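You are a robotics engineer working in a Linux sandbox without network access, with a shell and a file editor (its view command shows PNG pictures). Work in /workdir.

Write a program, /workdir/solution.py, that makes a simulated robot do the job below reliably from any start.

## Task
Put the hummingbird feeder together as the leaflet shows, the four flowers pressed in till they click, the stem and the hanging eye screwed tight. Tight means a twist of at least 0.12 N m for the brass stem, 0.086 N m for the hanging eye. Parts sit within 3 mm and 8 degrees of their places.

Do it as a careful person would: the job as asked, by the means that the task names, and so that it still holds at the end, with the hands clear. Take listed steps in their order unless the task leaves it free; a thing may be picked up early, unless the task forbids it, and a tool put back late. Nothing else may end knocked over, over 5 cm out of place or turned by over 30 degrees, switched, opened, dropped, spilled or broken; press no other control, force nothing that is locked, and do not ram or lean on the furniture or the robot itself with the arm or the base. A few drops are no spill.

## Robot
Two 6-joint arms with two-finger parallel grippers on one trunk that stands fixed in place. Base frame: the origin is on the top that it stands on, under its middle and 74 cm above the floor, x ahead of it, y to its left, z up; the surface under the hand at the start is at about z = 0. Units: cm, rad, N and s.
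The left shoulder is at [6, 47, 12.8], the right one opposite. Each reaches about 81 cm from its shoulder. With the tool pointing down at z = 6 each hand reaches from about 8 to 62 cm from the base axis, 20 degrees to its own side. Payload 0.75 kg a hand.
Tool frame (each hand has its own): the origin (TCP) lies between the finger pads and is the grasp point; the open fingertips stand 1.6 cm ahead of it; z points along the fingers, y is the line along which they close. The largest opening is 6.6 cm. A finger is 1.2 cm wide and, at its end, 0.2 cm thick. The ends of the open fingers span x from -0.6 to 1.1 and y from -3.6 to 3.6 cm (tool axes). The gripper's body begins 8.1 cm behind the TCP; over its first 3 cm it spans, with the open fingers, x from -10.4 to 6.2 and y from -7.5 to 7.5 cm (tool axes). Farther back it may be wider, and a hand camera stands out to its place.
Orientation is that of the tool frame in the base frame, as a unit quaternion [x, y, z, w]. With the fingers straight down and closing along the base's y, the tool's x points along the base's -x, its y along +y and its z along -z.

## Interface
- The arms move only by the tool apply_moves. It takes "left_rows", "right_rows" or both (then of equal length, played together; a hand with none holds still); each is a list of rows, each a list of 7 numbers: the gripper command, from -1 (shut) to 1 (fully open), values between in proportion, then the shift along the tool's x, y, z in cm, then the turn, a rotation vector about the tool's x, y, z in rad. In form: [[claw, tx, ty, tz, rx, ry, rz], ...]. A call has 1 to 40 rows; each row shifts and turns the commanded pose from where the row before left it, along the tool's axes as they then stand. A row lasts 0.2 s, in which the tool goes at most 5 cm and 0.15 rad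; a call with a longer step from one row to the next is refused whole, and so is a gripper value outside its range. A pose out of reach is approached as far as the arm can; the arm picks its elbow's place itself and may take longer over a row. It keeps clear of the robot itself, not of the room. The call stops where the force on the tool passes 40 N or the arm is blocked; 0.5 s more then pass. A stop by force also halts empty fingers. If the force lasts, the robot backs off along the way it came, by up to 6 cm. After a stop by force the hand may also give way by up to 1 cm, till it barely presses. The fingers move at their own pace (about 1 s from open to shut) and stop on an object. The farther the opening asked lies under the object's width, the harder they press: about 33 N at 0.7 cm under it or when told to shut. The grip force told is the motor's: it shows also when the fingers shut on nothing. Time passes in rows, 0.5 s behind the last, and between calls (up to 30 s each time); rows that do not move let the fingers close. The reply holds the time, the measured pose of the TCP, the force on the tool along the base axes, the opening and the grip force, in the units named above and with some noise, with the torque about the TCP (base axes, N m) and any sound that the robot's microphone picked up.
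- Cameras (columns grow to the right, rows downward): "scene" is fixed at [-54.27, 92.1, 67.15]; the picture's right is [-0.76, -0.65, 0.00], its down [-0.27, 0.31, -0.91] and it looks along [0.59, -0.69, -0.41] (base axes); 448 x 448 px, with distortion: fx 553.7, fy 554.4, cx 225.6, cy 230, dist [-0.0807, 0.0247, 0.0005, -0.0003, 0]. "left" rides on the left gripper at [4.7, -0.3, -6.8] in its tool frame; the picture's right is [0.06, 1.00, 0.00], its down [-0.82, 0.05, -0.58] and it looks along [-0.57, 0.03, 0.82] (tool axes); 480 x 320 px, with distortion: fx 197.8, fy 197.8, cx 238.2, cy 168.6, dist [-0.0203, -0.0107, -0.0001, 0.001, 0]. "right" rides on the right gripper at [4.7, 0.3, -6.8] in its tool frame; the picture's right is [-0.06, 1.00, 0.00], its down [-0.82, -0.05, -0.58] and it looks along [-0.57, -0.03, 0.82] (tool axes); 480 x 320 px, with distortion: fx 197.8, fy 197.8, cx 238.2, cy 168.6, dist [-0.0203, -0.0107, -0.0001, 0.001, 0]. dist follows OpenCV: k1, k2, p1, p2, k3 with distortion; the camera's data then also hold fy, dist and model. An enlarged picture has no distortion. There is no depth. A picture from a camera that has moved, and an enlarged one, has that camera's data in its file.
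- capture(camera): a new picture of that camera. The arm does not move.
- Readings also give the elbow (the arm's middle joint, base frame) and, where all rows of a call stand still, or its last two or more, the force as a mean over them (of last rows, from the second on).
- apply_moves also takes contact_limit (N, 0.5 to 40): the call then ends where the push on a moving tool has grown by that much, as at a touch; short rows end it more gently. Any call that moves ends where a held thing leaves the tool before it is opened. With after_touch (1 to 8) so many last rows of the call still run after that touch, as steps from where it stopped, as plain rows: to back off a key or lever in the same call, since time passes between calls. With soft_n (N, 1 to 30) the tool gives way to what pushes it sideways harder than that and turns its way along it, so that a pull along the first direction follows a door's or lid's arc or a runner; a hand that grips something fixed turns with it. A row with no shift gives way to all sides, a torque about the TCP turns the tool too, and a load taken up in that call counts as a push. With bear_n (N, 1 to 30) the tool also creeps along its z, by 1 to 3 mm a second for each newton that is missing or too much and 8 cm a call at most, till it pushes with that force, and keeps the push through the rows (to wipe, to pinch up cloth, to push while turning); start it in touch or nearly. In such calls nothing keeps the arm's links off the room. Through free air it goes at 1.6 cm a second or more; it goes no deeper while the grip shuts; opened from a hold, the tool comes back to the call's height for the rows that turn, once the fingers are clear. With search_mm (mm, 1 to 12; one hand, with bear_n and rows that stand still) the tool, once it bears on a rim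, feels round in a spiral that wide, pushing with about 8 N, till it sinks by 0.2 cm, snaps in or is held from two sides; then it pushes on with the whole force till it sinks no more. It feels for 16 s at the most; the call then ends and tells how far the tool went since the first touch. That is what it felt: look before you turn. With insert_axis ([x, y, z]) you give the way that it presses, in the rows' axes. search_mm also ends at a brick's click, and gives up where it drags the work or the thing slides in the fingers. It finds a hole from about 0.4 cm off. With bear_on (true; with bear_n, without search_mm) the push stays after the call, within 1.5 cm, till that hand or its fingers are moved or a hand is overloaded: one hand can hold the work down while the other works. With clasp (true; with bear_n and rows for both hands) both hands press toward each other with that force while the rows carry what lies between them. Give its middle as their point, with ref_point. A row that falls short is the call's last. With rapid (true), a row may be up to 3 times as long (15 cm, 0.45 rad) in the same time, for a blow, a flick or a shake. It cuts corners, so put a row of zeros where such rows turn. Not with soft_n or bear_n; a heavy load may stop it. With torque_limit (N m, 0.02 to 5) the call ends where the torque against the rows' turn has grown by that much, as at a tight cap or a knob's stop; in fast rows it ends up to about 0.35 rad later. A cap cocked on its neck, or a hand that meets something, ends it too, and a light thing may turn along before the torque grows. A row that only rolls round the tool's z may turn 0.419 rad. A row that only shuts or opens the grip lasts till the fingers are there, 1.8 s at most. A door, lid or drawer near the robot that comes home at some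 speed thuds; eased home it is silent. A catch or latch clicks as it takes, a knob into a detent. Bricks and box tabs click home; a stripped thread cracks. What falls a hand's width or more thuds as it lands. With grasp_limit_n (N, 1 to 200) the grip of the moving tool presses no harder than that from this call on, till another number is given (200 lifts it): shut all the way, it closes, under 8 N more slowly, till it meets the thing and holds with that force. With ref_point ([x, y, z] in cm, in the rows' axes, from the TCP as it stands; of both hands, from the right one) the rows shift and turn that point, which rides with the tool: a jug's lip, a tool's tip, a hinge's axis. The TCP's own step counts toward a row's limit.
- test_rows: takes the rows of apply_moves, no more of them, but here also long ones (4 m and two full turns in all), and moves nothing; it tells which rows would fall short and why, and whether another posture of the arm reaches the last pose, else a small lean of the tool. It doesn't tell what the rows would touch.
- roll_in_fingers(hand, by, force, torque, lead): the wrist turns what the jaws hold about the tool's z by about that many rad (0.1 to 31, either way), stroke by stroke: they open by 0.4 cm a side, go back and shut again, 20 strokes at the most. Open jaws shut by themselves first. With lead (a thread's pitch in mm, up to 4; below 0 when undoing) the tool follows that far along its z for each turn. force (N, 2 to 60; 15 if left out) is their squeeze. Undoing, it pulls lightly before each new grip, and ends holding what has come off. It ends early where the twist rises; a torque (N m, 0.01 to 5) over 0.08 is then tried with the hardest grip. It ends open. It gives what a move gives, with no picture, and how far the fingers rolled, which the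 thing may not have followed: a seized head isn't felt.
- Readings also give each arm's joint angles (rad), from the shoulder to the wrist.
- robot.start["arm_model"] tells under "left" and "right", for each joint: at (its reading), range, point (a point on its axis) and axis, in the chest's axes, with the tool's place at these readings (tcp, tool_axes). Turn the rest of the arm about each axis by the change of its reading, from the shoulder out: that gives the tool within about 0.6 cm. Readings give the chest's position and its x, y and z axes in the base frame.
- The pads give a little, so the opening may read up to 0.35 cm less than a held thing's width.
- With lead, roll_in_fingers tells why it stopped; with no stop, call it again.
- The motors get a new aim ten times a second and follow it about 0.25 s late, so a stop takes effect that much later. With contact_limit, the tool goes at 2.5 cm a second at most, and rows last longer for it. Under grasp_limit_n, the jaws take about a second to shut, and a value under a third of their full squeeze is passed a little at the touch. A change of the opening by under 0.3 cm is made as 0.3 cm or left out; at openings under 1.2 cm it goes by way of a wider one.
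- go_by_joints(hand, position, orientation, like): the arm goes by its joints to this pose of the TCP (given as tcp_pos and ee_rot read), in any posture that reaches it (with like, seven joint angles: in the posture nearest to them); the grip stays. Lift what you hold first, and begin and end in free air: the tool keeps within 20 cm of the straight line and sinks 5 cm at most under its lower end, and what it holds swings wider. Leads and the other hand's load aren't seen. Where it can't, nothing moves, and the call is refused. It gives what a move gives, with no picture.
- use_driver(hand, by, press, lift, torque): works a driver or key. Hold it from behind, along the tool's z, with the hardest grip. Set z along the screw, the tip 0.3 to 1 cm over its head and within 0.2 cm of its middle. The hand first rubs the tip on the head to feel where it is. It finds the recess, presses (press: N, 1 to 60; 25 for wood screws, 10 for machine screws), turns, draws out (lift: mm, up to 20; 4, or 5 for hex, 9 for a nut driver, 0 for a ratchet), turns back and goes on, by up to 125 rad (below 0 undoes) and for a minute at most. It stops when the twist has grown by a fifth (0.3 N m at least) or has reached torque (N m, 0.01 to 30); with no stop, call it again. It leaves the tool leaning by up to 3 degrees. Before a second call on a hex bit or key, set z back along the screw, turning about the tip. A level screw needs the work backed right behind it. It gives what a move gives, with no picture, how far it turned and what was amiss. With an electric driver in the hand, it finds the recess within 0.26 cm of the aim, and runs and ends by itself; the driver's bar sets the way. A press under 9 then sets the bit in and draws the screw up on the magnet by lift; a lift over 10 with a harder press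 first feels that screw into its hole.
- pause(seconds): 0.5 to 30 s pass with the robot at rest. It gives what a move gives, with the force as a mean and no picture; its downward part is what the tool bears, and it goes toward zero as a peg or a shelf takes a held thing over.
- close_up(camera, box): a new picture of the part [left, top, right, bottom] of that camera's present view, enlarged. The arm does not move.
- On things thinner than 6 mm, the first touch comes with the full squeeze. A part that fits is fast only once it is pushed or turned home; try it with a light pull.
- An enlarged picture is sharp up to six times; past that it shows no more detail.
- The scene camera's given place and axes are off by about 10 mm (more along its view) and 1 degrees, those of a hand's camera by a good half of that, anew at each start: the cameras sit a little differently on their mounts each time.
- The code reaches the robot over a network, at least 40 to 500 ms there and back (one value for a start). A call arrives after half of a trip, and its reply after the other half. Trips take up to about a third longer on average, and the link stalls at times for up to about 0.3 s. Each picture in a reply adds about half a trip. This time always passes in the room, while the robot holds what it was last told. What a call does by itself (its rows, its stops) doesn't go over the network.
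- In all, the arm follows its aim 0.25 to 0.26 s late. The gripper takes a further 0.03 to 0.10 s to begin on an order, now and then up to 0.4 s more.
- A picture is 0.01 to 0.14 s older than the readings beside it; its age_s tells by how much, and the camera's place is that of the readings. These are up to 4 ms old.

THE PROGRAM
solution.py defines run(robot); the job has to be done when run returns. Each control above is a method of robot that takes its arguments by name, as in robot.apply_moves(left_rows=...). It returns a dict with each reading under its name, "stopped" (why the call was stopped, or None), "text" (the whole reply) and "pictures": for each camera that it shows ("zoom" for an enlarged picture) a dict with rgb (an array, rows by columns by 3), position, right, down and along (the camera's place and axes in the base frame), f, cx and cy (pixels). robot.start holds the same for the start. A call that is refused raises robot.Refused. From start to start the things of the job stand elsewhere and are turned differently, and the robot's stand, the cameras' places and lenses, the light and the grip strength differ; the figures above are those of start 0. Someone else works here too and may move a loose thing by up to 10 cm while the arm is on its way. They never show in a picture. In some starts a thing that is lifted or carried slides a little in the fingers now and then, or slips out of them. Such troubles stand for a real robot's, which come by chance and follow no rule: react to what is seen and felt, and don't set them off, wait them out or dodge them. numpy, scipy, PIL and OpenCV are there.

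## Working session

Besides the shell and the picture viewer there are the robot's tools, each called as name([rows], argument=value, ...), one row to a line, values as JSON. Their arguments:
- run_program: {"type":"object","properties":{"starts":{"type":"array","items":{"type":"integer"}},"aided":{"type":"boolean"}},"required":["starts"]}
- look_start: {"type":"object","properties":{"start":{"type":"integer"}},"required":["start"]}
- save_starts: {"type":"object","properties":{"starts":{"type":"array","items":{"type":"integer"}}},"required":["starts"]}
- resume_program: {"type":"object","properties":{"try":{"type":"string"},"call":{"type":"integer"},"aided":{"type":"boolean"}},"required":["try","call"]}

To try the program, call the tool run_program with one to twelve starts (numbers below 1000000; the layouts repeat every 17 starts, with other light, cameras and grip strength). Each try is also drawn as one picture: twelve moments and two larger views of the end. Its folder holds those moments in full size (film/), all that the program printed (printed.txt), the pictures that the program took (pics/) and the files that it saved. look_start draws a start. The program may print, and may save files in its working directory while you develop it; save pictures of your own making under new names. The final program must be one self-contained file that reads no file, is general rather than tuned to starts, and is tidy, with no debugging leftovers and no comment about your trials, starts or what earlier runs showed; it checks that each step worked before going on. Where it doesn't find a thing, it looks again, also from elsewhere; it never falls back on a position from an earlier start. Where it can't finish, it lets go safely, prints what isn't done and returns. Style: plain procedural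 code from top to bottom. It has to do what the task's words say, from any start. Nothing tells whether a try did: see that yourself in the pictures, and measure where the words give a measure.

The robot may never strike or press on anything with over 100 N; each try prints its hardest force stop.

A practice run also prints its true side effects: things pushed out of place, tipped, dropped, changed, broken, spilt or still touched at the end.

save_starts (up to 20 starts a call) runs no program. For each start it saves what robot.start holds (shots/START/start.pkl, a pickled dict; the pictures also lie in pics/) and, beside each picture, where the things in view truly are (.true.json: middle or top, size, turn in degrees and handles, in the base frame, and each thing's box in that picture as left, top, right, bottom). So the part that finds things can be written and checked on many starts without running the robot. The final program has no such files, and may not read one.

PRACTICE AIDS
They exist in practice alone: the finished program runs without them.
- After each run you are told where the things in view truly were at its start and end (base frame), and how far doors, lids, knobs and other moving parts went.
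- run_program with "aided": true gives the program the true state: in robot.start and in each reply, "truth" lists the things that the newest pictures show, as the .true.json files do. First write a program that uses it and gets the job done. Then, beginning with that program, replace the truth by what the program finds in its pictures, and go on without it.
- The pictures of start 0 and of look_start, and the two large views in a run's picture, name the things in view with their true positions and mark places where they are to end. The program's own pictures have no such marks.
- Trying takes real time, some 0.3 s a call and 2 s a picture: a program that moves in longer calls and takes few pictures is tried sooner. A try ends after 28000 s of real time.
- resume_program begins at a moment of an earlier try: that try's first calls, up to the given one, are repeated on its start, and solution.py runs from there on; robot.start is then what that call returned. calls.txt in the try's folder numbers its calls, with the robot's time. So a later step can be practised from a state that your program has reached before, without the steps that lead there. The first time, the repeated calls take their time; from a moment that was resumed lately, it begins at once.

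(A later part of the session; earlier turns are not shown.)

run_program(starts=[9,12,13,8,10,15], aided=true)

```text
start 9: the program ran to its end; ended at 1135 s after 531 calls; force stops 3, the hardest at 45 N; side effects: none; picture: runs/033_start9/film.png
truly, at the start (base frame, cm): nectar dish middle [31.7, 15.4, 3.0], turned -10.0 degrees; feeder cover middle [36.7, 40.1, 1.4], turned 27.0 degrees; ant moat middle [46.0, -3.7, 1.0], turned 138.0 degrees; feeder flower middle [44.1, 5.1, 1.1], turned -169.0 degrees; feeder flower middle [24.7, -25.8, 1.1], turned -126.0 degrees; feeder flower middle [21.5, 0.6, 1.1], turned -36.0 degrees; feeder flower middle [7.0, -25.6, 1.1], turned -179.0 degrees; brass stem middle [36.6, -5.5, 7.3], turned 94.0 degrees; hanging eye middle [18.7, -19.2, 0.7], turned 73.0 degrees; small drying block middle [34.1, -9.7, 1.3], turned -86.0 degrees; feeder leaflet middle [62.1, 5.4, 13.3], turned -91.0 degrees
truly, at the end (base frame, cm): nectar dish middle [18.3, 0.5, 3.0], turned 66.0 degrees; feeder cover middle [18.3, 0.6, 3.5], turned 16.0 degrees; ant moat middle [46.0, -3.7, 1.0], turned 138.0 degrees; feeder flower middle [44.1, 5.1, 1.1], turned -169.0 degrees; feeder flower middle [19.6, -4.0, 3.4], turned -62.0 degrees; feeder flower middle [17.0, 5.1, 3.4], turned -33.0 degrees; feeder flower middle [7.0, -25.6, 1.1], turned -179.0 degrees; brass stem middle [36.6, -5.5, 7.3], turned 94.0 degrees; hanging eye middle [18.7, -19.2, 0.7], turned 73.0 degrees; small drying block middle [34.1, -9.7, 1.3], turned -86.0 degrees
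                                                          
                                                                               
                                                                               
                                                                               
                                                                               
                                                                               
                                                                               
                                                                               
                                                                               
                                                                               
                                                                               
                                                                               
                                                                               
                                                                               
                                                                               
                                                                               
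                                                                               
                                                                               
                                                                               
                                                                               
                                                                               
                                                                               
                                                                               
                                                                               
                                                                               
                                                                               
                                                                               
                                                                               
                                                                               
                                                                               
                                                                               
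 calls 531 real 1159 cpu 75 clock 1134.5

start 12: the program ran to its end; ended at 1402 s after 823 calls; force stops 0; side effects: none; picture: runs/033_start12/film.png
truly, at the start (base frame, cm): nectar dish middle [39.2, 6.8, 3.0], turned -109.0 degrees; feeder cover middle [27.3, 30.4, 1.4], turned -157.0 degrees; ant moat middle [42.1, -25.8, 1.0], turned 107.0 degrees; feeder flower middle [38.6, -11.4, 1.1], turned 92.0 degrees; feeder flower middle [23.3, 14.5, 1.1], turned 86.0 degrees; feeder flower middle [26.6, 1.7, 1.1], turned -38.0 degrees; feeder flower middle [18.6, 3.7, 1.1], turned 42.0 degrees; brass stem middle [27.4, -13.2, 7.3], turned 96.0 degrees; hanging eye middle [13.6, -14.9, 0.7], turned -54.0 degrees; small drying block middle [25.0, -17.4, 1.3], turned -84.0 degrees; feeder leaflet middle [60.9, 6.1, 13.3], turned -90.0 degrees
truly, at the end (base frame, cm): nectar dish middle [18.0, -0.6, 3.0], turned -17.0 degrees; feeder cover middle [18.0, -0.7, 3.5], turned -77.0 degrees; ant moat middle [18.0, -0.6, 14.9], turned 62.0 degrees; feeder flower middle [19.0, -5.2, 3.4], turned 128.0 degrees; feeder flower middle [22.6, 0.4, 3.4], turned 162.0 degrees; feeder flower middle [13.4, -1.7, 3.4], turned 134.0 degrees; feeder flower middle [16.9, 3.9, 3.4], turned 45.0 degrees; brass stem middle [18.0, -0.6, 11.1], turned -117.0 degrees; hanging eye middle [7.5, -14.4, 2.2], turned 7.0 degrees; small drying block middle [24.9, -17.6, 1.3], turned -84.0 degrees
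                                                          
                                                                               
                                                                               
                                                                               
                                                                               
                                                                               
                                                                               
                                                                               
                                                                               
                                                                               
                                                                               
                                                                               
                                                                               
                                                                               
                                                                               
                                                                               
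                                                                               
                                                                               
                                                                               
                                                                               
                                                                               
                                                                               
                                                                               
                                                                               
                                                                               
                                                                               
                                                                               
                                                                               
                                                                               
                                                                               
                                                                               
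 calls 823 real 1494 cpu 86 clock 1402.3

start 13: the program ran to its end; ended at 1452 s after 830 calls; force stops 0; side effects: none; picture: runs/033_start13/film.png
truly, at the start (base frame, cm): nectar dish middle [31.1, -3.4, 3.0], turned -98.0 degrees; feeder cover middle [16.9, 19.9, 1.4], turned -4.0 degrees; ant moat middle [3.1, -23.6, 1.0], turned 74.0 degrees; feeder flower middle [43.4, -20.9, 1.1], turned -13.0 degrees; feeder flower middle [37.9, -17.0, 1.1], turned -67.0 degrees; feeder flower middle [18.4, -15.2, 1.1], turned 68.0 degrees; feeder flower middle [31.7, -15.6, 1.1], turned -121.0 degrees; brass stem middle [29.3, -26.5, 7.3], turned 90.0 degrees; hanging eye middle [34.7, -41.2, 0.7], turned -50.0 degrees; small drying block middle [26.5, -30.5, 1.3], turned -90.0 degrees
truly, at the end (base frame, cm): nectar dish middle [17.8, 1.5, 3.0], turned -112.0 degrees; feeder cover middle [17.8, 1.4, 3.5], turned -92.0 degrees; ant moat middle [17.9, 1.4, 14.3], turned 138.0 degrees; feeder flower middle [18.0, 6.1, 3.4], turned 109.0 degrees; feeder flower middle [22.5, 1.3, 3.4], turned -125.0 degrees; feeder flower middle [17.7, -3.3, 3.4], turned 86.0 degrees; feeder flower middle [13.1, 1.5, 3.4], turned -134.0 degrees; brass stem middle [17.8, 1.5, 10.5], turned -125.0 degrees; hanging eye middle [17.8, 1.5, 18.1], turned 8.0 degrees; small drying block middle [26.3, -30.7, 1.3], turned -90.0 degrees
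                                                          
                                                                               
                                                                               
                                                                               
                                                                               
                                                                               
                                                                               
                                                                               
                                                                               
                                                                               
                                                                               
                                                                               
                                                                               
                                                                               
                                                                               
                                                                               
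                                                                               
                                                                               
                                                                               
                                                                               
                                                                               
                                                                               
                                                                               
                                                                               
                                                                               
                                                                               
                                                                               
                                                                               
                                                                               
                                                                               
                                                                               
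 calls 830 real 1904 cpu 90 clock 1451.8

start 8: the program ran to its end; ended at 236 s after 124 calls; force stops 0; side effects: hf cover is still touched; picture: runs/033_start8/film.png
truly, at the start (base frame, cm): nectar dish middle [22.5, 2.6, 3.0], turned 28.0 degrees; feeder cover middle [26.5, 31.3, 1.4], turned 6.0 degrees; ant moat middle [42.6, 10.6, 1.0], turned -81.0 degrees; feeder flower middle [37.7, -15.6, 1.1], turned -121.0 degrees; feeder flower middle [39.1, -9.7, 1.1], turned 122.0 degrees; feeder flower middle [36.9, 4.2, 1.1], turned -101.0 degrees; feeder flower middle [17.1, -33.9, 1.1], turned 50.0 degrees; brass stem middle [29.3, -16.5, 7.3], turned 90.0 degrees; hanging eye middle [16.4, -23.4, 0.7], turned 126.0 degrees; feeder leaflet middle [61.5, 12.7, 13.3], turned -90.0 degrees; small drying block middle [26.5, -20.5, 1.3], turned -90.0 degrees
truly, at the end (base frame, cm): nectar dish middle [22.5, 2.4, 3.0], turned 28.0 degrees; feeder cover middle [23.5, 3.8, 10.0], turned -5.0 degrees; ant moat middle [42.6, 10.6, 1.0], turned -81.0 degrees; feeder flower middle [37.7, -15.6, 1.1], turned -121.0 degrees; feeder flower middle [39.1, -9.7, 1.1], turned 122.0 degrees; feeder flower middle [36.9, 4.2, 1.1], turned -101.0 degrees; feeder flower middle [17.1, -33.9, 1.1], turned 50.0 degrees; brass stem middle [29.3, -16.5, 7.3], turned 90.0 degrees; hanging eye middle [16.4, -23.4, 0.7], turned 126.0 degrees; small drying block middle [26.5, -20.5, 1.3], turned -90.0 degrees; feeder leaflet middle [61.5, 12.7, 13.3], turned -90.0 degrees
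                                                            
                                                                               
                                                                               
                                                                               
                                                                               
                                                                               
                                                                               
                                                                               
                                                                               
                                                                               
                                                                               
                                                                               
                                                                               
                                                                               
                                                                               
                                                                               
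                                                                               
                                                                               
                                                                               
                                                                               
                                                                               
                                                                               
                                                                               
                                                                               
                                                                               
                                                                               
                                                                               
                                                                               
                                                                               
                                                                               
                                                                               
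 calls 124 real 320 cpu 43 clock 235.3

start 10: the program ran to its end; ended at 1556 s after 820 calls; force stops 0; side effects: none; picture: runs/033_start10/film.png
truly, at the start (base frame, cm): nectar dish middle [28.5, 10.6, 3.0], turned 154.0 degrees; feeder cover middle [31.3, 41.4, 1.4], turned -100.0 degrees; ant moat middle [43.1, 6.4, 1.0], turned 172.0 degrees; feeder flower middle [26.2, -4.5, 1.1], turned -30.0 degrees; feeder flower middle [13.8, -19.8, 1.1], turned -19.0 degrees; feeder flower middle [44.3, -10.6, 1.1], turned -151.0 degrees; feeder flower middle [35.3, -3.6, 1.1], turned -101.0 degrees; brass stem middle [31.1, -15.7, 7.3], turned 95.0 degrees; hanging eye middle [15.2, -0.8, 0.7], turned 180.0 degrees; small drying block middle [28.7, -20.0, 1.3], turned -85.0 degrees; feeder leaflet middle [60.4, 3.8, 13.3], turned -96.0 degrees
truly, at the end (base frame, cm): nectar dish middle [17.0, 0.2, 3.0], turned -112.0 degrees; feeder cover middle [17.0, 0.2, 3.5], turned -75.0 degrees; ant moat middle [43.1, 6.4, 1.0], turned 172.0 degrees; feeder flower middle [21.9, 1.4, 4.0], turned 90.0 degrees; feeder flower middle [18.2, -4.3, 3.5], turned -13.0 degrees; feeder flower middle [44.3, -10.6, 1.1], turned -151.0 degrees; feeder flower middle [12.4, -1.0, 3.5], turned -130.0 degrees; brass stem middle [31.1, -15.7, 7.3], turned 95.0 degrees; hanging eye middle [42.3, -27.7, 2.2], turned -153.0 degrees; small drying block middle [28.7, -20.0, 1.3], turned -85.0 degrees
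                                                          
                                                                               
                                                                               
                                                                               
                                                                               
                                                                               
                                                                               
                                                                               
                                                                               
                                                                               
                                                                               
                                                                               
                                                                               
                                                                               
                                                                               
                                                                               
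                                                                               
                                                                               
                                                                               
                                                                               
                                                                               
                                                                               
                                                                               
                                                                               
                                                                               
                                                                               
                                                                               
                                                                               
                                                                               
                                                                               
                                                                               
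 calls 820 real 1686 cpu 91 clock 1556.2

start 15: the program ran to its end; ended at 1379 s after 807 calls; force stops 0; side effects: none; picture: runs/033_start15/film.png
truly, at the start (base frame, cm): nectar dish middle [32.2, 6.5, 3.0], turned -84.0 degrees; feeder cover middle [24.5, 30.3, 1.4], turned 146.0 degrees; ant moat middle [45.0, -20.5, 1.0], turned 124.0 degrees; feeder flower middle [7.1, -18.1, 1.1], turned -81.0 degrees; feeder flower middle [33.0, -5.9, 1.1], turned 166.0 degrees; feeder flower middle [45.1, -1.4, 1.1], turned -83.0 degrees; feeder flower middle [10.5, -5.1, 1.1], turned -167.0 degrees; brass stem middle [29.3, -16.5, 7.3], turned 90.0 degrees; hanging eye middle [18.9, 6.6, 0.7], turned 105.0 degrees; small drying block middle [26.5, -20.5, 1.3], turned -90.0 degrees; feeder leaflet middle [61.2, -4.6, 13.3], turned -87.0 degrees
truly, at the end (base frame, cm): nectar dish middle [21.7, 2.6, 3.0], turned -31.0 degrees; feeder cover middle [21.6, 2.5, 3.5], turned 169.0 degrees; ant moat middle [45.0, -20.5, 1.0], turned 124.0 degrees; feeder flower middle [20.7, -2.1, 3.4], turned 154.0 degrees; feeder flower middle [17.0, 3.4, 3.4], turned 157.0 degrees; feeder flower middle [29.0, -2.3, 2.9], turned 82.0 degrees; feeder flower middle [22.5, 7.1, 3.5], turned 76.0 degrees; brass stem middle [21.7, 2.6, 10.5], turned -150.0 degrees; hanging eye middle [15.4, 15.5, 0.7], turned -89.0 degrees; small drying block middle [26.4, -20.6, 1.3], turned -90.0 degrees
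                                                          
                                                                               
                                                                               
                                                                               
                                                                               
                                                                               
                                                                               
                                                                               
                                                                               
                                                                               
                                                                               
                                                                               
                                                                               
                                                                               
                                                                               
                                                                               
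                                                                               
                                                                               
                                                                               
                                                                               
                                                                               
                                                                               
                                                                               
                                                                               
                                                                               
                                                                               
                                                                               
                                                                               
                                                                               
                                                                               
                                                                               
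 calls 807 real 1978 cpu 96 clock 1378.6
```

```bash
cd /workdir && ls && wc -l src/*.py && cat src/a_head.py src/b_arm.py src/c_pictures.py
```

```text
__pycache__
build.sh
c1.py
c2.py
cal.pkl
common.py
core.py
design.py
ed.py
errs.py
fit1.pkl
fit1.py
geterr.py
ident.py
lag.py
lay.py
lib0.py
m1.png
m2.png
m2.py
meas.py
mont.py
off.py
p1.py
p2.py
pics
runs
rv.py
shots
solution.py
src
start0
stock.pkl
tab.py
tips.py
v1.py
v2.py
v3.py
v4.py
v5.py
x1.py
x10.py
x11.py
x12.py
x13.py
x14.py
x15.py
x16.py
x17.py
x2.py
x3.py
x4.py
x5.py
x6.py
x7.py
x8.py
x9.py
xb.sh
xlib.py
   79 src/a_head.py
  222 src/b_arm.py
  169 src/c_pictures.py
  103 src/d_shapes.py
   78 src/dev.py
  129 src/e_fitting.py
  136 src/f_calibration.py
  180 src/g_finding.py
  141 src/h_room.py
  205 src/i_handling.py
  306 src/j_assembly.py
   77 src/z_run.py
 1825 total
"""Put the hummingbird feeder together: dish, cover, four flowers, stem, moat, eye.

Lengths are in cm. A pose is a pair (position, rotation matrix) in the base frame; a part's
frame has its origin in the middle of its foot and z along its axis.
"""
from functools import cache

import cv2
import numpy as np
from scipy.linalg import block_diag
from scipy.ndimage import distance_transform_edt, map_coordinates
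from scipy.optimize import least_squares
from scipy.spatial.transform import Rotation

HANDS = ("left", "right")
OTHER = {"left": "right", "right": "left"}
SIDE = {"left": 1.0, "right": -1.0}
UP = np.array([0.0, 0.0, 1.0])
state = {}


class Trouble(Exception):
    """A step did not work."""


def unit(v):
    return v / np.linalg.norm(v, axis=-1, keepdims=True)


def turn(vector):
    """Rotation matrix (or matrices) of a rotation vector."""
    return Rotation.from_rotvec(vector).as_matrix()


def about(axis, angle):
    return turn(np.multiply.outer(angle, np.eye(3)[axis]))


def turn_between(rot_a, rot_b):
    """Rotation vector, in the base frame, that takes rot_a to rot_b."""
    return Rotation.from_matrix(rot_b @ rot_a.T).as_rotvec()


def compose(a, b):
    return a[0] + a[1] @ b[0], a[1] @ b[1]


def inverse(a):
    return -a[1].T @ a[0], a[1].T


def placed(points, pose):
    return points @ pose[1].T + pose[0]


def heading(yaw):
    return about(2, yaw)[..., 0]


def bearing(way):
    return np.arctan2(way[..., 1], way[..., 0])


def wrapped(angle):
    return (angle + np.pi) % (2 * np.pi) - np.pi


def shifted(pose, by):
    return pose[0] + by, pose[1]


def pointing_down(yaw, lean=(0.0, 0.0)):
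    """Tool rotation with the camera facing `yaw` and the fingers leaning toward `lean` (rad)."""
    return turn([lean[1], -lean[0], 0.0]) @ tilted(yaw, 0.0)


def tilted(yaw, tilt):
    """Tool rotation (or many) with the camera facing `yaw` and the fingers leaning that way by `tilt`."""
    return about(2, yaw) @ about(1, np.pi - tilt)


# ---------------------------------------------------------------- arms

UPPER_ARM, UPPER_ARM_BEND, FOREARM, WRIST_TO_TCP = 30.594, 0.1974, 30.0, 19.97
JOINT_LOW = np.array([-3.0, -1.75, 0.15, -2.0, 0.3, -2.95])
JOINT_HIGH = np.array([3.0, 1.18, 3.0, 2.0, 2.16, 2.95])
FULL_OPENING = 6.6
SHOULDER_SAG = 0.0008  # rad for each cm of reach
SHOULDER_GIVE = 0.001  # rad for each N
JOG = np.array([0.008, 0, -0.014, -0.02, 0.022, 0.02])  # frees the joints and hardly moves the TCP


def forward(hand, q):
    """TCP position, tool rotation and elbow position at joint angles q (one set or many)."""
    waist = about(2, q[..., 0])
    elbow = state["shoulder"][hand] + UPPER_ARM * (waist @ about(1, q[..., 1] + UPPER_ARM_BEND))[..., 2]
    forearm = waist @ about(1, q[..., 1] + q[..., 2])
    rot = forearm @ about(2, q[..., 3]) @ about(1, q[..., 4]) @ about(2, q[..., 5])
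    return elbow + FOREARM * forearm[..., 2] + WRIST_TO_TCP * rot[..., 2], rot, elbow


def joints_for(hand, pos, rot):
    """Joint readings that truly put the tool at this pose (or these poses); nan if out of reach."""
    wrist = pos - WRIST_TO_TCP * rot[..., 2] - state["shoulder"][hand]
    span = np.linalg.norm(wrist, axis=-1)
    waist = np.arctan2(wrist[..., 1], wrist[..., 0])
    slope = np.arccos(wrist[..., 2] / span)
    reach = np.clip(span, 1.0, UPPER_ARM + FOREARM - 1e-6)
    upper = slope - np.arccos((reach ** 2 + UPPER_ARM ** 2 - FOREARM ** 2) / (2 * reach * UPPER_ARM))
    lower = slope + np.arccos((reach ** 2 + FOREARM ** 2 - UPPER_ARM ** 2) / (2 * reach * FOREARM))
    m = np.swapaxes(about(2, waist) @ about(1, lower), -1, -2) @ rot
    q = np.stack([waist, upper - UPPER_ARM_BEND, lower - upper + UPPER_ARM_BEND,
                  np.arctan2(m[..., 1, 2], m[..., 0, 2]), np.arccos(np.clip(m[..., 2, 2], -1, 1)),
                  np.arctan2(m[..., 2, 1], -m[..., 2, 0])], axis=-1)
    return np.where((span > reach)[..., None], np.nan, q - state["errors"][hand][:6])


def joints(hand):
    """Joint readings, signed so that both arms count alike."""
    flip = -SIDE[hand]
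    return np.delete(state["reading"][hand + "_joint angles"], 2) * [flip, 1, 1, flip, 1, flip]


def aimed_joints(hand):
    return joints_for(hand, *state["aim"][hand]) + state["errors"][hand][:6]


def read_pose(hand):
    return np.array(state["reading"][hand + "_tcp_pos"], float), forward(hand, joints(hand))[1]


def corrected(hand, q, tcp):
    """Where the tool truly is: the reading, corrected by the calibrated joint offsets."""
    pos, rot, _ = forward(hand, q + state["errors"][hand][:6])
    return pos + tcp - forward(hand, q)[0], rot


def tool_pose(hand):
    return corrected(hand, joints(hand), read_pose(hand)[0])


def opening(hand):
    return state["reading"][hand + "_grip_width"]


def reach_of(hand, pos):
    return np.linalg.norm((pos - state["shoulder"][hand])[..., :2], axis=-1)


def push(hand):
    """Downward push in N as the shoulder feels it; the other joints' friction drops out."""
    reading, pos = state["reading"], read_pose(hand)[0]
    torque = np.cross(pos - state["shoulder"][hand], reading[hand + "_wrist_force"])
    torque += 100 * np.array(reading[hand + "_moment"])
    return -torque @ about(2, joints(hand)[0])[:, 1] / reach_of(hand, pos)


def play(hand, aims, rest=1, **options):
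    """Command the tool through a list of poses; returns why it was stopped, if it was."""
    rows, (pos, rot) = [], state["aim"][hand]
    claw = 2 * state["claw"][hand] / FULL_OPENING - 1
    for next_pos, next_rot in aims:
        rows.append([claw, *(rot.T @ (next_pos - pos)), *(rot.T @ turn_between(rot, next_rot))])
        pos, rot = next_pos, next_rot
    rows += [[claw, 0, 0, 0, 0, 0, 0]] * rest
    state["aim"][hand] = pos, rot
    for first in range(0, len(rows), 40):
        batch = np.array(rows[first:first + 40], float).tolist()
        reply = state["reading"] = state["robot"].apply_moves(**{hand + "_rows": batch}, **options)
        state["heard"] += [line for line in reply["text"].splitlines() if line.startswith("heard")]
        if reply["stopped"]:
            state["aim"] = {each: read_pose(each) for each in HANDS}
            return reply["stopped"]
    return None


def between(start, end, step, swing=0.12):
    """Evenly spaced poses on the straight way from one pose to another."""
    shift, spin = end[0] - start[0], turn_between(start[1], end[1])
    count = int(np.ceil(max(np.linalg.norm(shift) / step, np.linalg.norm(spin) / swing, 1e-6)))
    return [(start[0] + shift * i / count, turn(spin * i / count) @ start[1]) for i in range(1, count + 1)]


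def drive(hand, route, rest=1, **options):
    """Command the arm through a list of joint angles."""
    if np.isnan(route).any():
        raise Trouble("a pose is out of the %s arm's reach" % hand)
    aims = [state["aim"][hand]]
    for pose in zip(*forward(hand, np.array(route))[:2]):
        aims += between(aims[-1], pose, 4.0, 0.145)
    stopped = play(hand, aims[1:], rest, **options)
    if stopped:
        raise Trouble("the %s arm was stopped: %s" % (hand, stopped))


def with_lag(hand, route, lag):
    """Commands for a route: the joints trail them, and the shoulder much more so when it lifts."""
    lag = np.tile(lag, (len(route), 1))
    lifting = np.diff(route[:, 1], prepend=joints(hand)[1]) < 0
    sag = -SHOULDER_SAG * reach_of(hand, forward(hand, route)[0])
    lag[:, 1] = np.where(lifting, np.minimum(lag[:, 1], sag), np.maximum(lag[:, 1], -0.006))
    return route + lag


def straight(hand, start, goal, step=1.5):
    """Joint angles along the straight way between two true poses."""
    return joints_for(hand, *map(np.array, zip(*between(start, goal, step))))


def go(hand, goal, step=1.5):
    drive(hand, with_lag(hand, straight(hand, tool_pose(hand), goal, step), aimed_joints(hand) - joints(hand)))


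def raised(hand, pose, by):
    """The pose that the shoulder alone lifts this one to."""
    q = joints_for(hand, *pose) + state["errors"][hand][:6]
    q[1] -= by / reach_of(hand, pose[0])
    return forward(hand, q)[:2]


def landing(hand, point, height):
    """The pose that the shoulder alone takes the tool to, for a point of it to be at this height."""
    pos, rot = tool_pose(hand)
    shoulder, waist = state["shoulder"][hand], about(2, joints(hand)[0] + state["errors"][hand][0])
    outward, _, up = (pos + rot @ point - shoulder) @ waist
    swing = turn(waist[:, 1] * (np.arctan2(up, outward) - np.arcsin((height - shoulder[2]) / np.hypot(up, outward))))
    return shoulder + swing @ (pos - shoulder), swing @ rot


def settle(hand, goal, point, within=0.07):
    """Set all joints but the shoulder so that a point of the tool will land on its goal. The joints stick,
    so each try jogs them loose and lets them arrive from the same side."""
    target = goal[0] + goal[1] @ point
    for attempt in range(14):
        pos, rot = landing(hand, point, target[2])
        off = joints_for(hand, *goal) - joints_for(hand, pos, rot)
        off[1] = 0
        if np.linalg.norm(pos + rot @ point - target) < within * (1 + attempt / 10) and abs(off).max() < 0.02:
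            return
        if attempt:
            state["trail"][hand] += off / min(attempt, 2)
        aim = joints(hand) + off + state["trail"][hand]
        aim[1] = aimed_joints(hand)[1]
        drive(hand, [aim + JOG, aim + JOG, aim])


def sink(hand, point, height, limit, step=0.15):
    """Lower a point of the tool by the shoulder alone, which keeps it from straying.
    False if the hand bears with limit N before it is at that height."""
    for _ in range(50):
        pos, rot = tool_pose(hand)
        gap = (pos + rot @ point)[2] - height
        if gap < 0.07 or push(hand) >= limit:
            break
        aim = aimed_joints(hand)
        aim[1] = max(aim[1], joints(hand)[1] - 0.008) + min(step, max(0.7 * gap, 0.1)) / reach_of(hand, pos)
        drive(hand, [aim])
    return gap < 0.07


def set_claw(hand, width, **options):
    state["claw"][hand] = float(np.clip(width, 0, FULL_OPENING))
    play(hand, [], **options)


def roll(hand, angle, point, step=0.4, **options):
    """Roll the wrist about a point of the tool; returns why it was stopped, if it was."""
    pos, rot = state["aim"][hand]
    rots = rot @ about(2, np.linspace(0, angle, int(abs(angle) / step) + 2)[1:])
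    stopped = play(hand, [(pos, r) for r in rots], ref_point=list(map(float, point)), **options)
    if not stopped:
        state["aim"][hand] = pos + (rot - rots[-1]) @ point, rots[-1]
    return stopped


def bear(hand, force):
    """Set the shoulder to push down with about this many N; its friction holds it between -5 and 4."""
    aim = aimed_joints(hand)
    aim[1] += np.clip(force - push(hand), -25, 15) * SHOULDER_GIVE
    drive(hand, [aim], rest=0)


def sweep(hand, q_from, q_to):
    """Joint angles along an arc round the shoulder, with height and reach changing evenly."""
    ends = forward(hand, np.array([q_from, q_to]) + state["errors"][hand][:6])[0] - state["shoulder"][hand]
    angle, reach = np.arctan2(ends[:, 1], ends[:, 0]), np.hypot(ends[:, 0], ends[:, 1])
    length = np.linalg.norm([np.ptp(angle) * reach.max(), np.ptp(reach), np.ptp(ends[:, 2])])
    change = q_to - q_from
    swing = abs(change[[0, 3, 5]]).sum() + abs(change[[1, 2, 4]].sum())
    count = int(max(length / 2.0, swing / 0.09)) + 2
    share = (1 - np.cos(np.linspace(0, np.pi, count + 1))) / 2
    plain = q_from + np.outer(share, change)
    rot = forward(hand, plain + state["errors"][hand][:6])[1]
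    angle, reach, height = (np.interp(share, [0, 1], v) for v in (angle, reach, ends[:, 2]))
    pos = np.column_stack([reach * np.cos(angle), reach * np.sin(angle), height]) + state["shoulder"][hand]
    route = joints_for(hand, pos, rot)[1:]
    return route if ((route > JOINT_LOW - 0.05) & (route < JOINT_HIGH + 0.05)).all() else plain[1:]


def follow(hand, route):
    drive(hand, with_lag(hand, route, np.zeros(6)), rest=2)


# ---------------------------------------------------------------- pictures

def make_view(hand, picture):
    """A picture without distortion, with its colour maps and the arm's posture."""
    rgb = picture["rgb"]
    lens = np.array([[picture["f"], 0, picture["cx"]], [0, picture.get("fy", picture["f"]), picture["cy"]], [0, 0, 1]])
    if "dist" in picture:
        maps = cv2.initUndistortRectifyMap(lens, np.array(picture["dist"], float), None, lens, rgb.shape[1::-1], cv2.CV_32F)
        rgb = cv2.remap(rgb, *maps, cv2.INTER_CUBIC, borderMode=cv2.BORDER_REPLICATE)
    axes = np.column_stack([picture["right"], picture["down"], picture["along"]])
    return {"hand": hand, "q": joints(hand), "lens": lens, "opening": opening(hand), "zoom": max(1.0, lens[0, 0] / 210),
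            "rgb": cv2.GaussianBlur(rgb.astype(np.float32), (0, 0), 0.6), "tcp": read_pose(hand)[0],
            "read": (np.array(picture["position"], float), Rotation.from_matrix(axes).as_matrix())}


def capture(hand):
    return make_view(hand, state["robot"].capture(camera=hand)["pictures"][hand])


def look(hand, points):
    """An enlargement of where these points show, unless they fill the picture anyway, and the whole picture."""
    view = capture(hand)
    pixels, size = project(view, points), np.array(view["rgb"].shape[1::-1])
    half = size * max((np.ptp(pixels, axis=0) / size).max() * 0.6, 0.13)
    if half[0] > 0.36 * size[0]:
        return [view]
    middle = np.clip((pixels.min(axis=0) + pixels.max(axis=0)) / 2, half, size - half)
    box = [int(edge) for edge in (*(middle - half), *(middle + half))]
    return [make_view(hand, state["robot"].close_up(camera=hand, box=box)["pictures"]["zoom"]), view]


def hiding(view, clouds):
    """The view with what lies behind these clouds of points left out."""
    mask = np.zeros(view["rgb"].shape[:2], np.uint8)
    for cloud in clouds:
        pixels = project(view, cloud)
        if (pixels > -999).all():
            cv2.fillConvexPoly(mask, cv2.convexHull(pixels.round().astype(np.int32)), 1)
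    return dict(view, covered=cv2.dilate(mask, np.ones((7, 7))) > 0)


def true_cameras(hand, q, pos, rot, errors):
    """Camera poses as read (one or many), corrected by joint offsets and the mount's error."""
    read_pos, read_rot, _ = forward(hand, q)
    true_pos, true_rot, _ = forward(hand, q + errors[:6])
    back = np.swapaxes(read_rot, -1, -2)
    offset = back @ (pos - read_pos)[..., None] + errors[6:9, None]
    return true_pos + (true_rot @ offset)[..., 0], true_rot @ turn(errors[9:]) @ back @ rot


def camera(view):
    if "camera" not in view:
        view["camera"] = true_cameras(view["hand"], view["q"], *view["read"], state["errors"][view["hand"]])
    return view["camera"]


def tool_at(view):
    return corrected(view["hand"], view["q"], view["tcp"])


def project(view, points, pose=None):
    """Pixels of base-frame points; far outside the picture for points behind the camera."""
    pos, rot = pose or camera(view)
    image = (points - pos) @ rot @ view["lens"].T
    return np.where(image[..., 2:] > 1, image[..., :2] / np.maximum(image[..., 2:], 1), -9999.0)


def at_height(view, pixels, z):
    """Where the rays through these pixels meet a level plane."""
    pos, rot = camera(view)
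    rays = np.concatenate([pixels, np.ones_like(pixels[..., :1])], axis=-1) @ np.linalg.inv(view["lens"]).T @ rot.T
    return pos + rays * (z - pos[2]) / np.minimum(rays[..., 2:], -0.05)


def sample(image, pixels, outside=np.nan):
    return map_coordinates(image, np.moveaxis(pixels, -1, 0)[::-1], order=1, cval=outside, output=np.float32)


def tints(rgb):
    """Log ratios red/green and green/blue, and log brightness."""
    red, green, blue = np.moveaxis(np.log(rgb + 8), -1, 0)
    return red - green, green - blue, np.maximum(red, green)


def learn_wood(hand, views):
    """Note how this camera renders the table top; all colours are judged against it."""
    warm, gold, light = np.concatenate([np.reshape(tints(v["rgb"]), (3, -1))[:, ::7] for v in views], axis=1)
    wood = (warm > 0.08) & (warm < 0.45) & (gold > 0.2) & (gold < 0.8) & (light > 4.4)
    state["wood"][hand] = np.median([warm[wood], gold[wood], light[wood]], axis=1)


def surfaces(warm, gold, light):
    """Maps that are above zero where tints, taken against the wood's, show each kind of surface."""
    return {"yellow": np.minimum(gold - 0.3, warm + 0.4),
            "brass": np.minimum(gold - 0.15, warm + 0.4),
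            "green": np.minimum(-0.42 - warm, gold + 0.45),
            "red": np.minimum(warm - 0.7 * gold - 0.24, light + 1.5),
            "pale": np.min([-0.15 - gold, light + 0.9, 0.15 - warm], axis=0),
            "wood": np.min([0.25 - gold, gold + 0.15, 0.22 - warm, warm + 0.3, light + 1.0], axis=0)}


def against_wood(view):
    return np.array(tints(view["rgb"])) - state["wood"][view["hand"]][:, None, None]


def colours(view):
    if "colours" not in view:
        view["colours"] = surfaces(*against_wood(view))
    return view["colours"]


def finger_mask(view):
    """True where the fingers, at their present opening, cover the picture."""
    if "fingers" not in view:
        pos, rot = tool_at(view)
        mask = np.zeros(view["rgb"].shape[:2], np.uint8)
        for finger in finger_points(view["opening"]):
            points = pos + finger[finger[:, 2] > -6.5] @ rot.T
            cam_pos, cam_rot = camera(view)
            pixels = project(view, points[(points - cam_pos) @ cam_rot[:, 2] > 1.2])
            cv2.fillConvexPoly(mask, cv2.convexHull(pixels.round().astype(np.int32)), 1)
        grow = 2 * int(view["lens"][0, 0] / 100) + 1
        view["fingers"] = cv2.dilate(mask, np.ones((grow, grow))) > 0
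    return view["fingers"]


def in_sight(view, points, pixels):
    """Which points lie in the picture and are hidden neither by the fingers nor by what they hold."""
    pos, rot = tool_at(view)
    local = (points - pos) @ rot
    mask = finger_mask(view)
    inside = np.all((pixels > 3) & (pixels < np.subtract(mask.shape[::-1], 4)), axis=1)
    x, y = np.where(inside, pixels.T, 0).astype(int)
    between = (abs(local[:, 1]) < view["opening"] / 2 - 0.05) & (local[:, 2] < 1.5)
    return inside & (between | ~mask[y, x]) & ~view.get("covered", np.zeros_like(mask))[y, x]


def finger_points(width):
    """Points on the outline of each finger, in the tool frame."""
    points = []
    for z in (1.55, 0.6, -0.5, -1.7, -3.0, -4.2, -6.0, -7.5):
        half, thick = min(0.5 + 0.42 * (1.55 - z), 2.85), min(0.22 + 0.38 * (1.55 - z), 2.3)
        points += [(0.3 + x, width / 2 + y, z) for x in (-half, 0, half) for y in (0, thick)]
    return np.array(points), np.array(points) * [1, -1, 1]


def blobs(view, score, z):
    """Whole patches where score is above zero: middle pixel, area at height z, fill, share of wood round them."""
    fine = cv2.resize(score, None, fx=3, fy=3, interpolation=cv2.INTER_LINEAR) > 0
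    hidden, wood = finger_mask(view).astype(np.float32), colours(view)["wood"]
    pos, rot = camera(view)
    found = []
    for outline in cv2.findContours(fine.astype(np.uint8), cv2.RETR_EXTERNAL, cv2.CHAIN_APPROX_SIMPLE)[0]:
        hull = cv2.convexHull(outline)
        moments = cv2.moments(hull)
        if moments["m00"] < 90:
            continue
        middle = (np.array([moments["m10"], moments["m01"]]) / moments["m00"] + 0.5) / 3 - 0.5
        rim = (hull[:, 0] + 0.5) / 3 - 0.5
        ray = at_height(view, middle, z) - pos
        if sample(hidden, rim + 2 * unit(rim - middle), 1).max() > 0 or ray[2] > -0.45 * np.linalg.norm(ray):
            continue
        depth = ray @ rot[:, 2]
        found.append({"pixel": middle, "fill": cv2.contourArea(outline) / moments["m00"],
                      "area": moments["m00"] / 9 * (depth / view["lens"][0, 0]) ** 2 * depth / np.linalg.norm(ray),
                      "on wood": np.mean(sample(wood, rim + 4 * unit(rim - middle), 0) > 0)})
    return found
```

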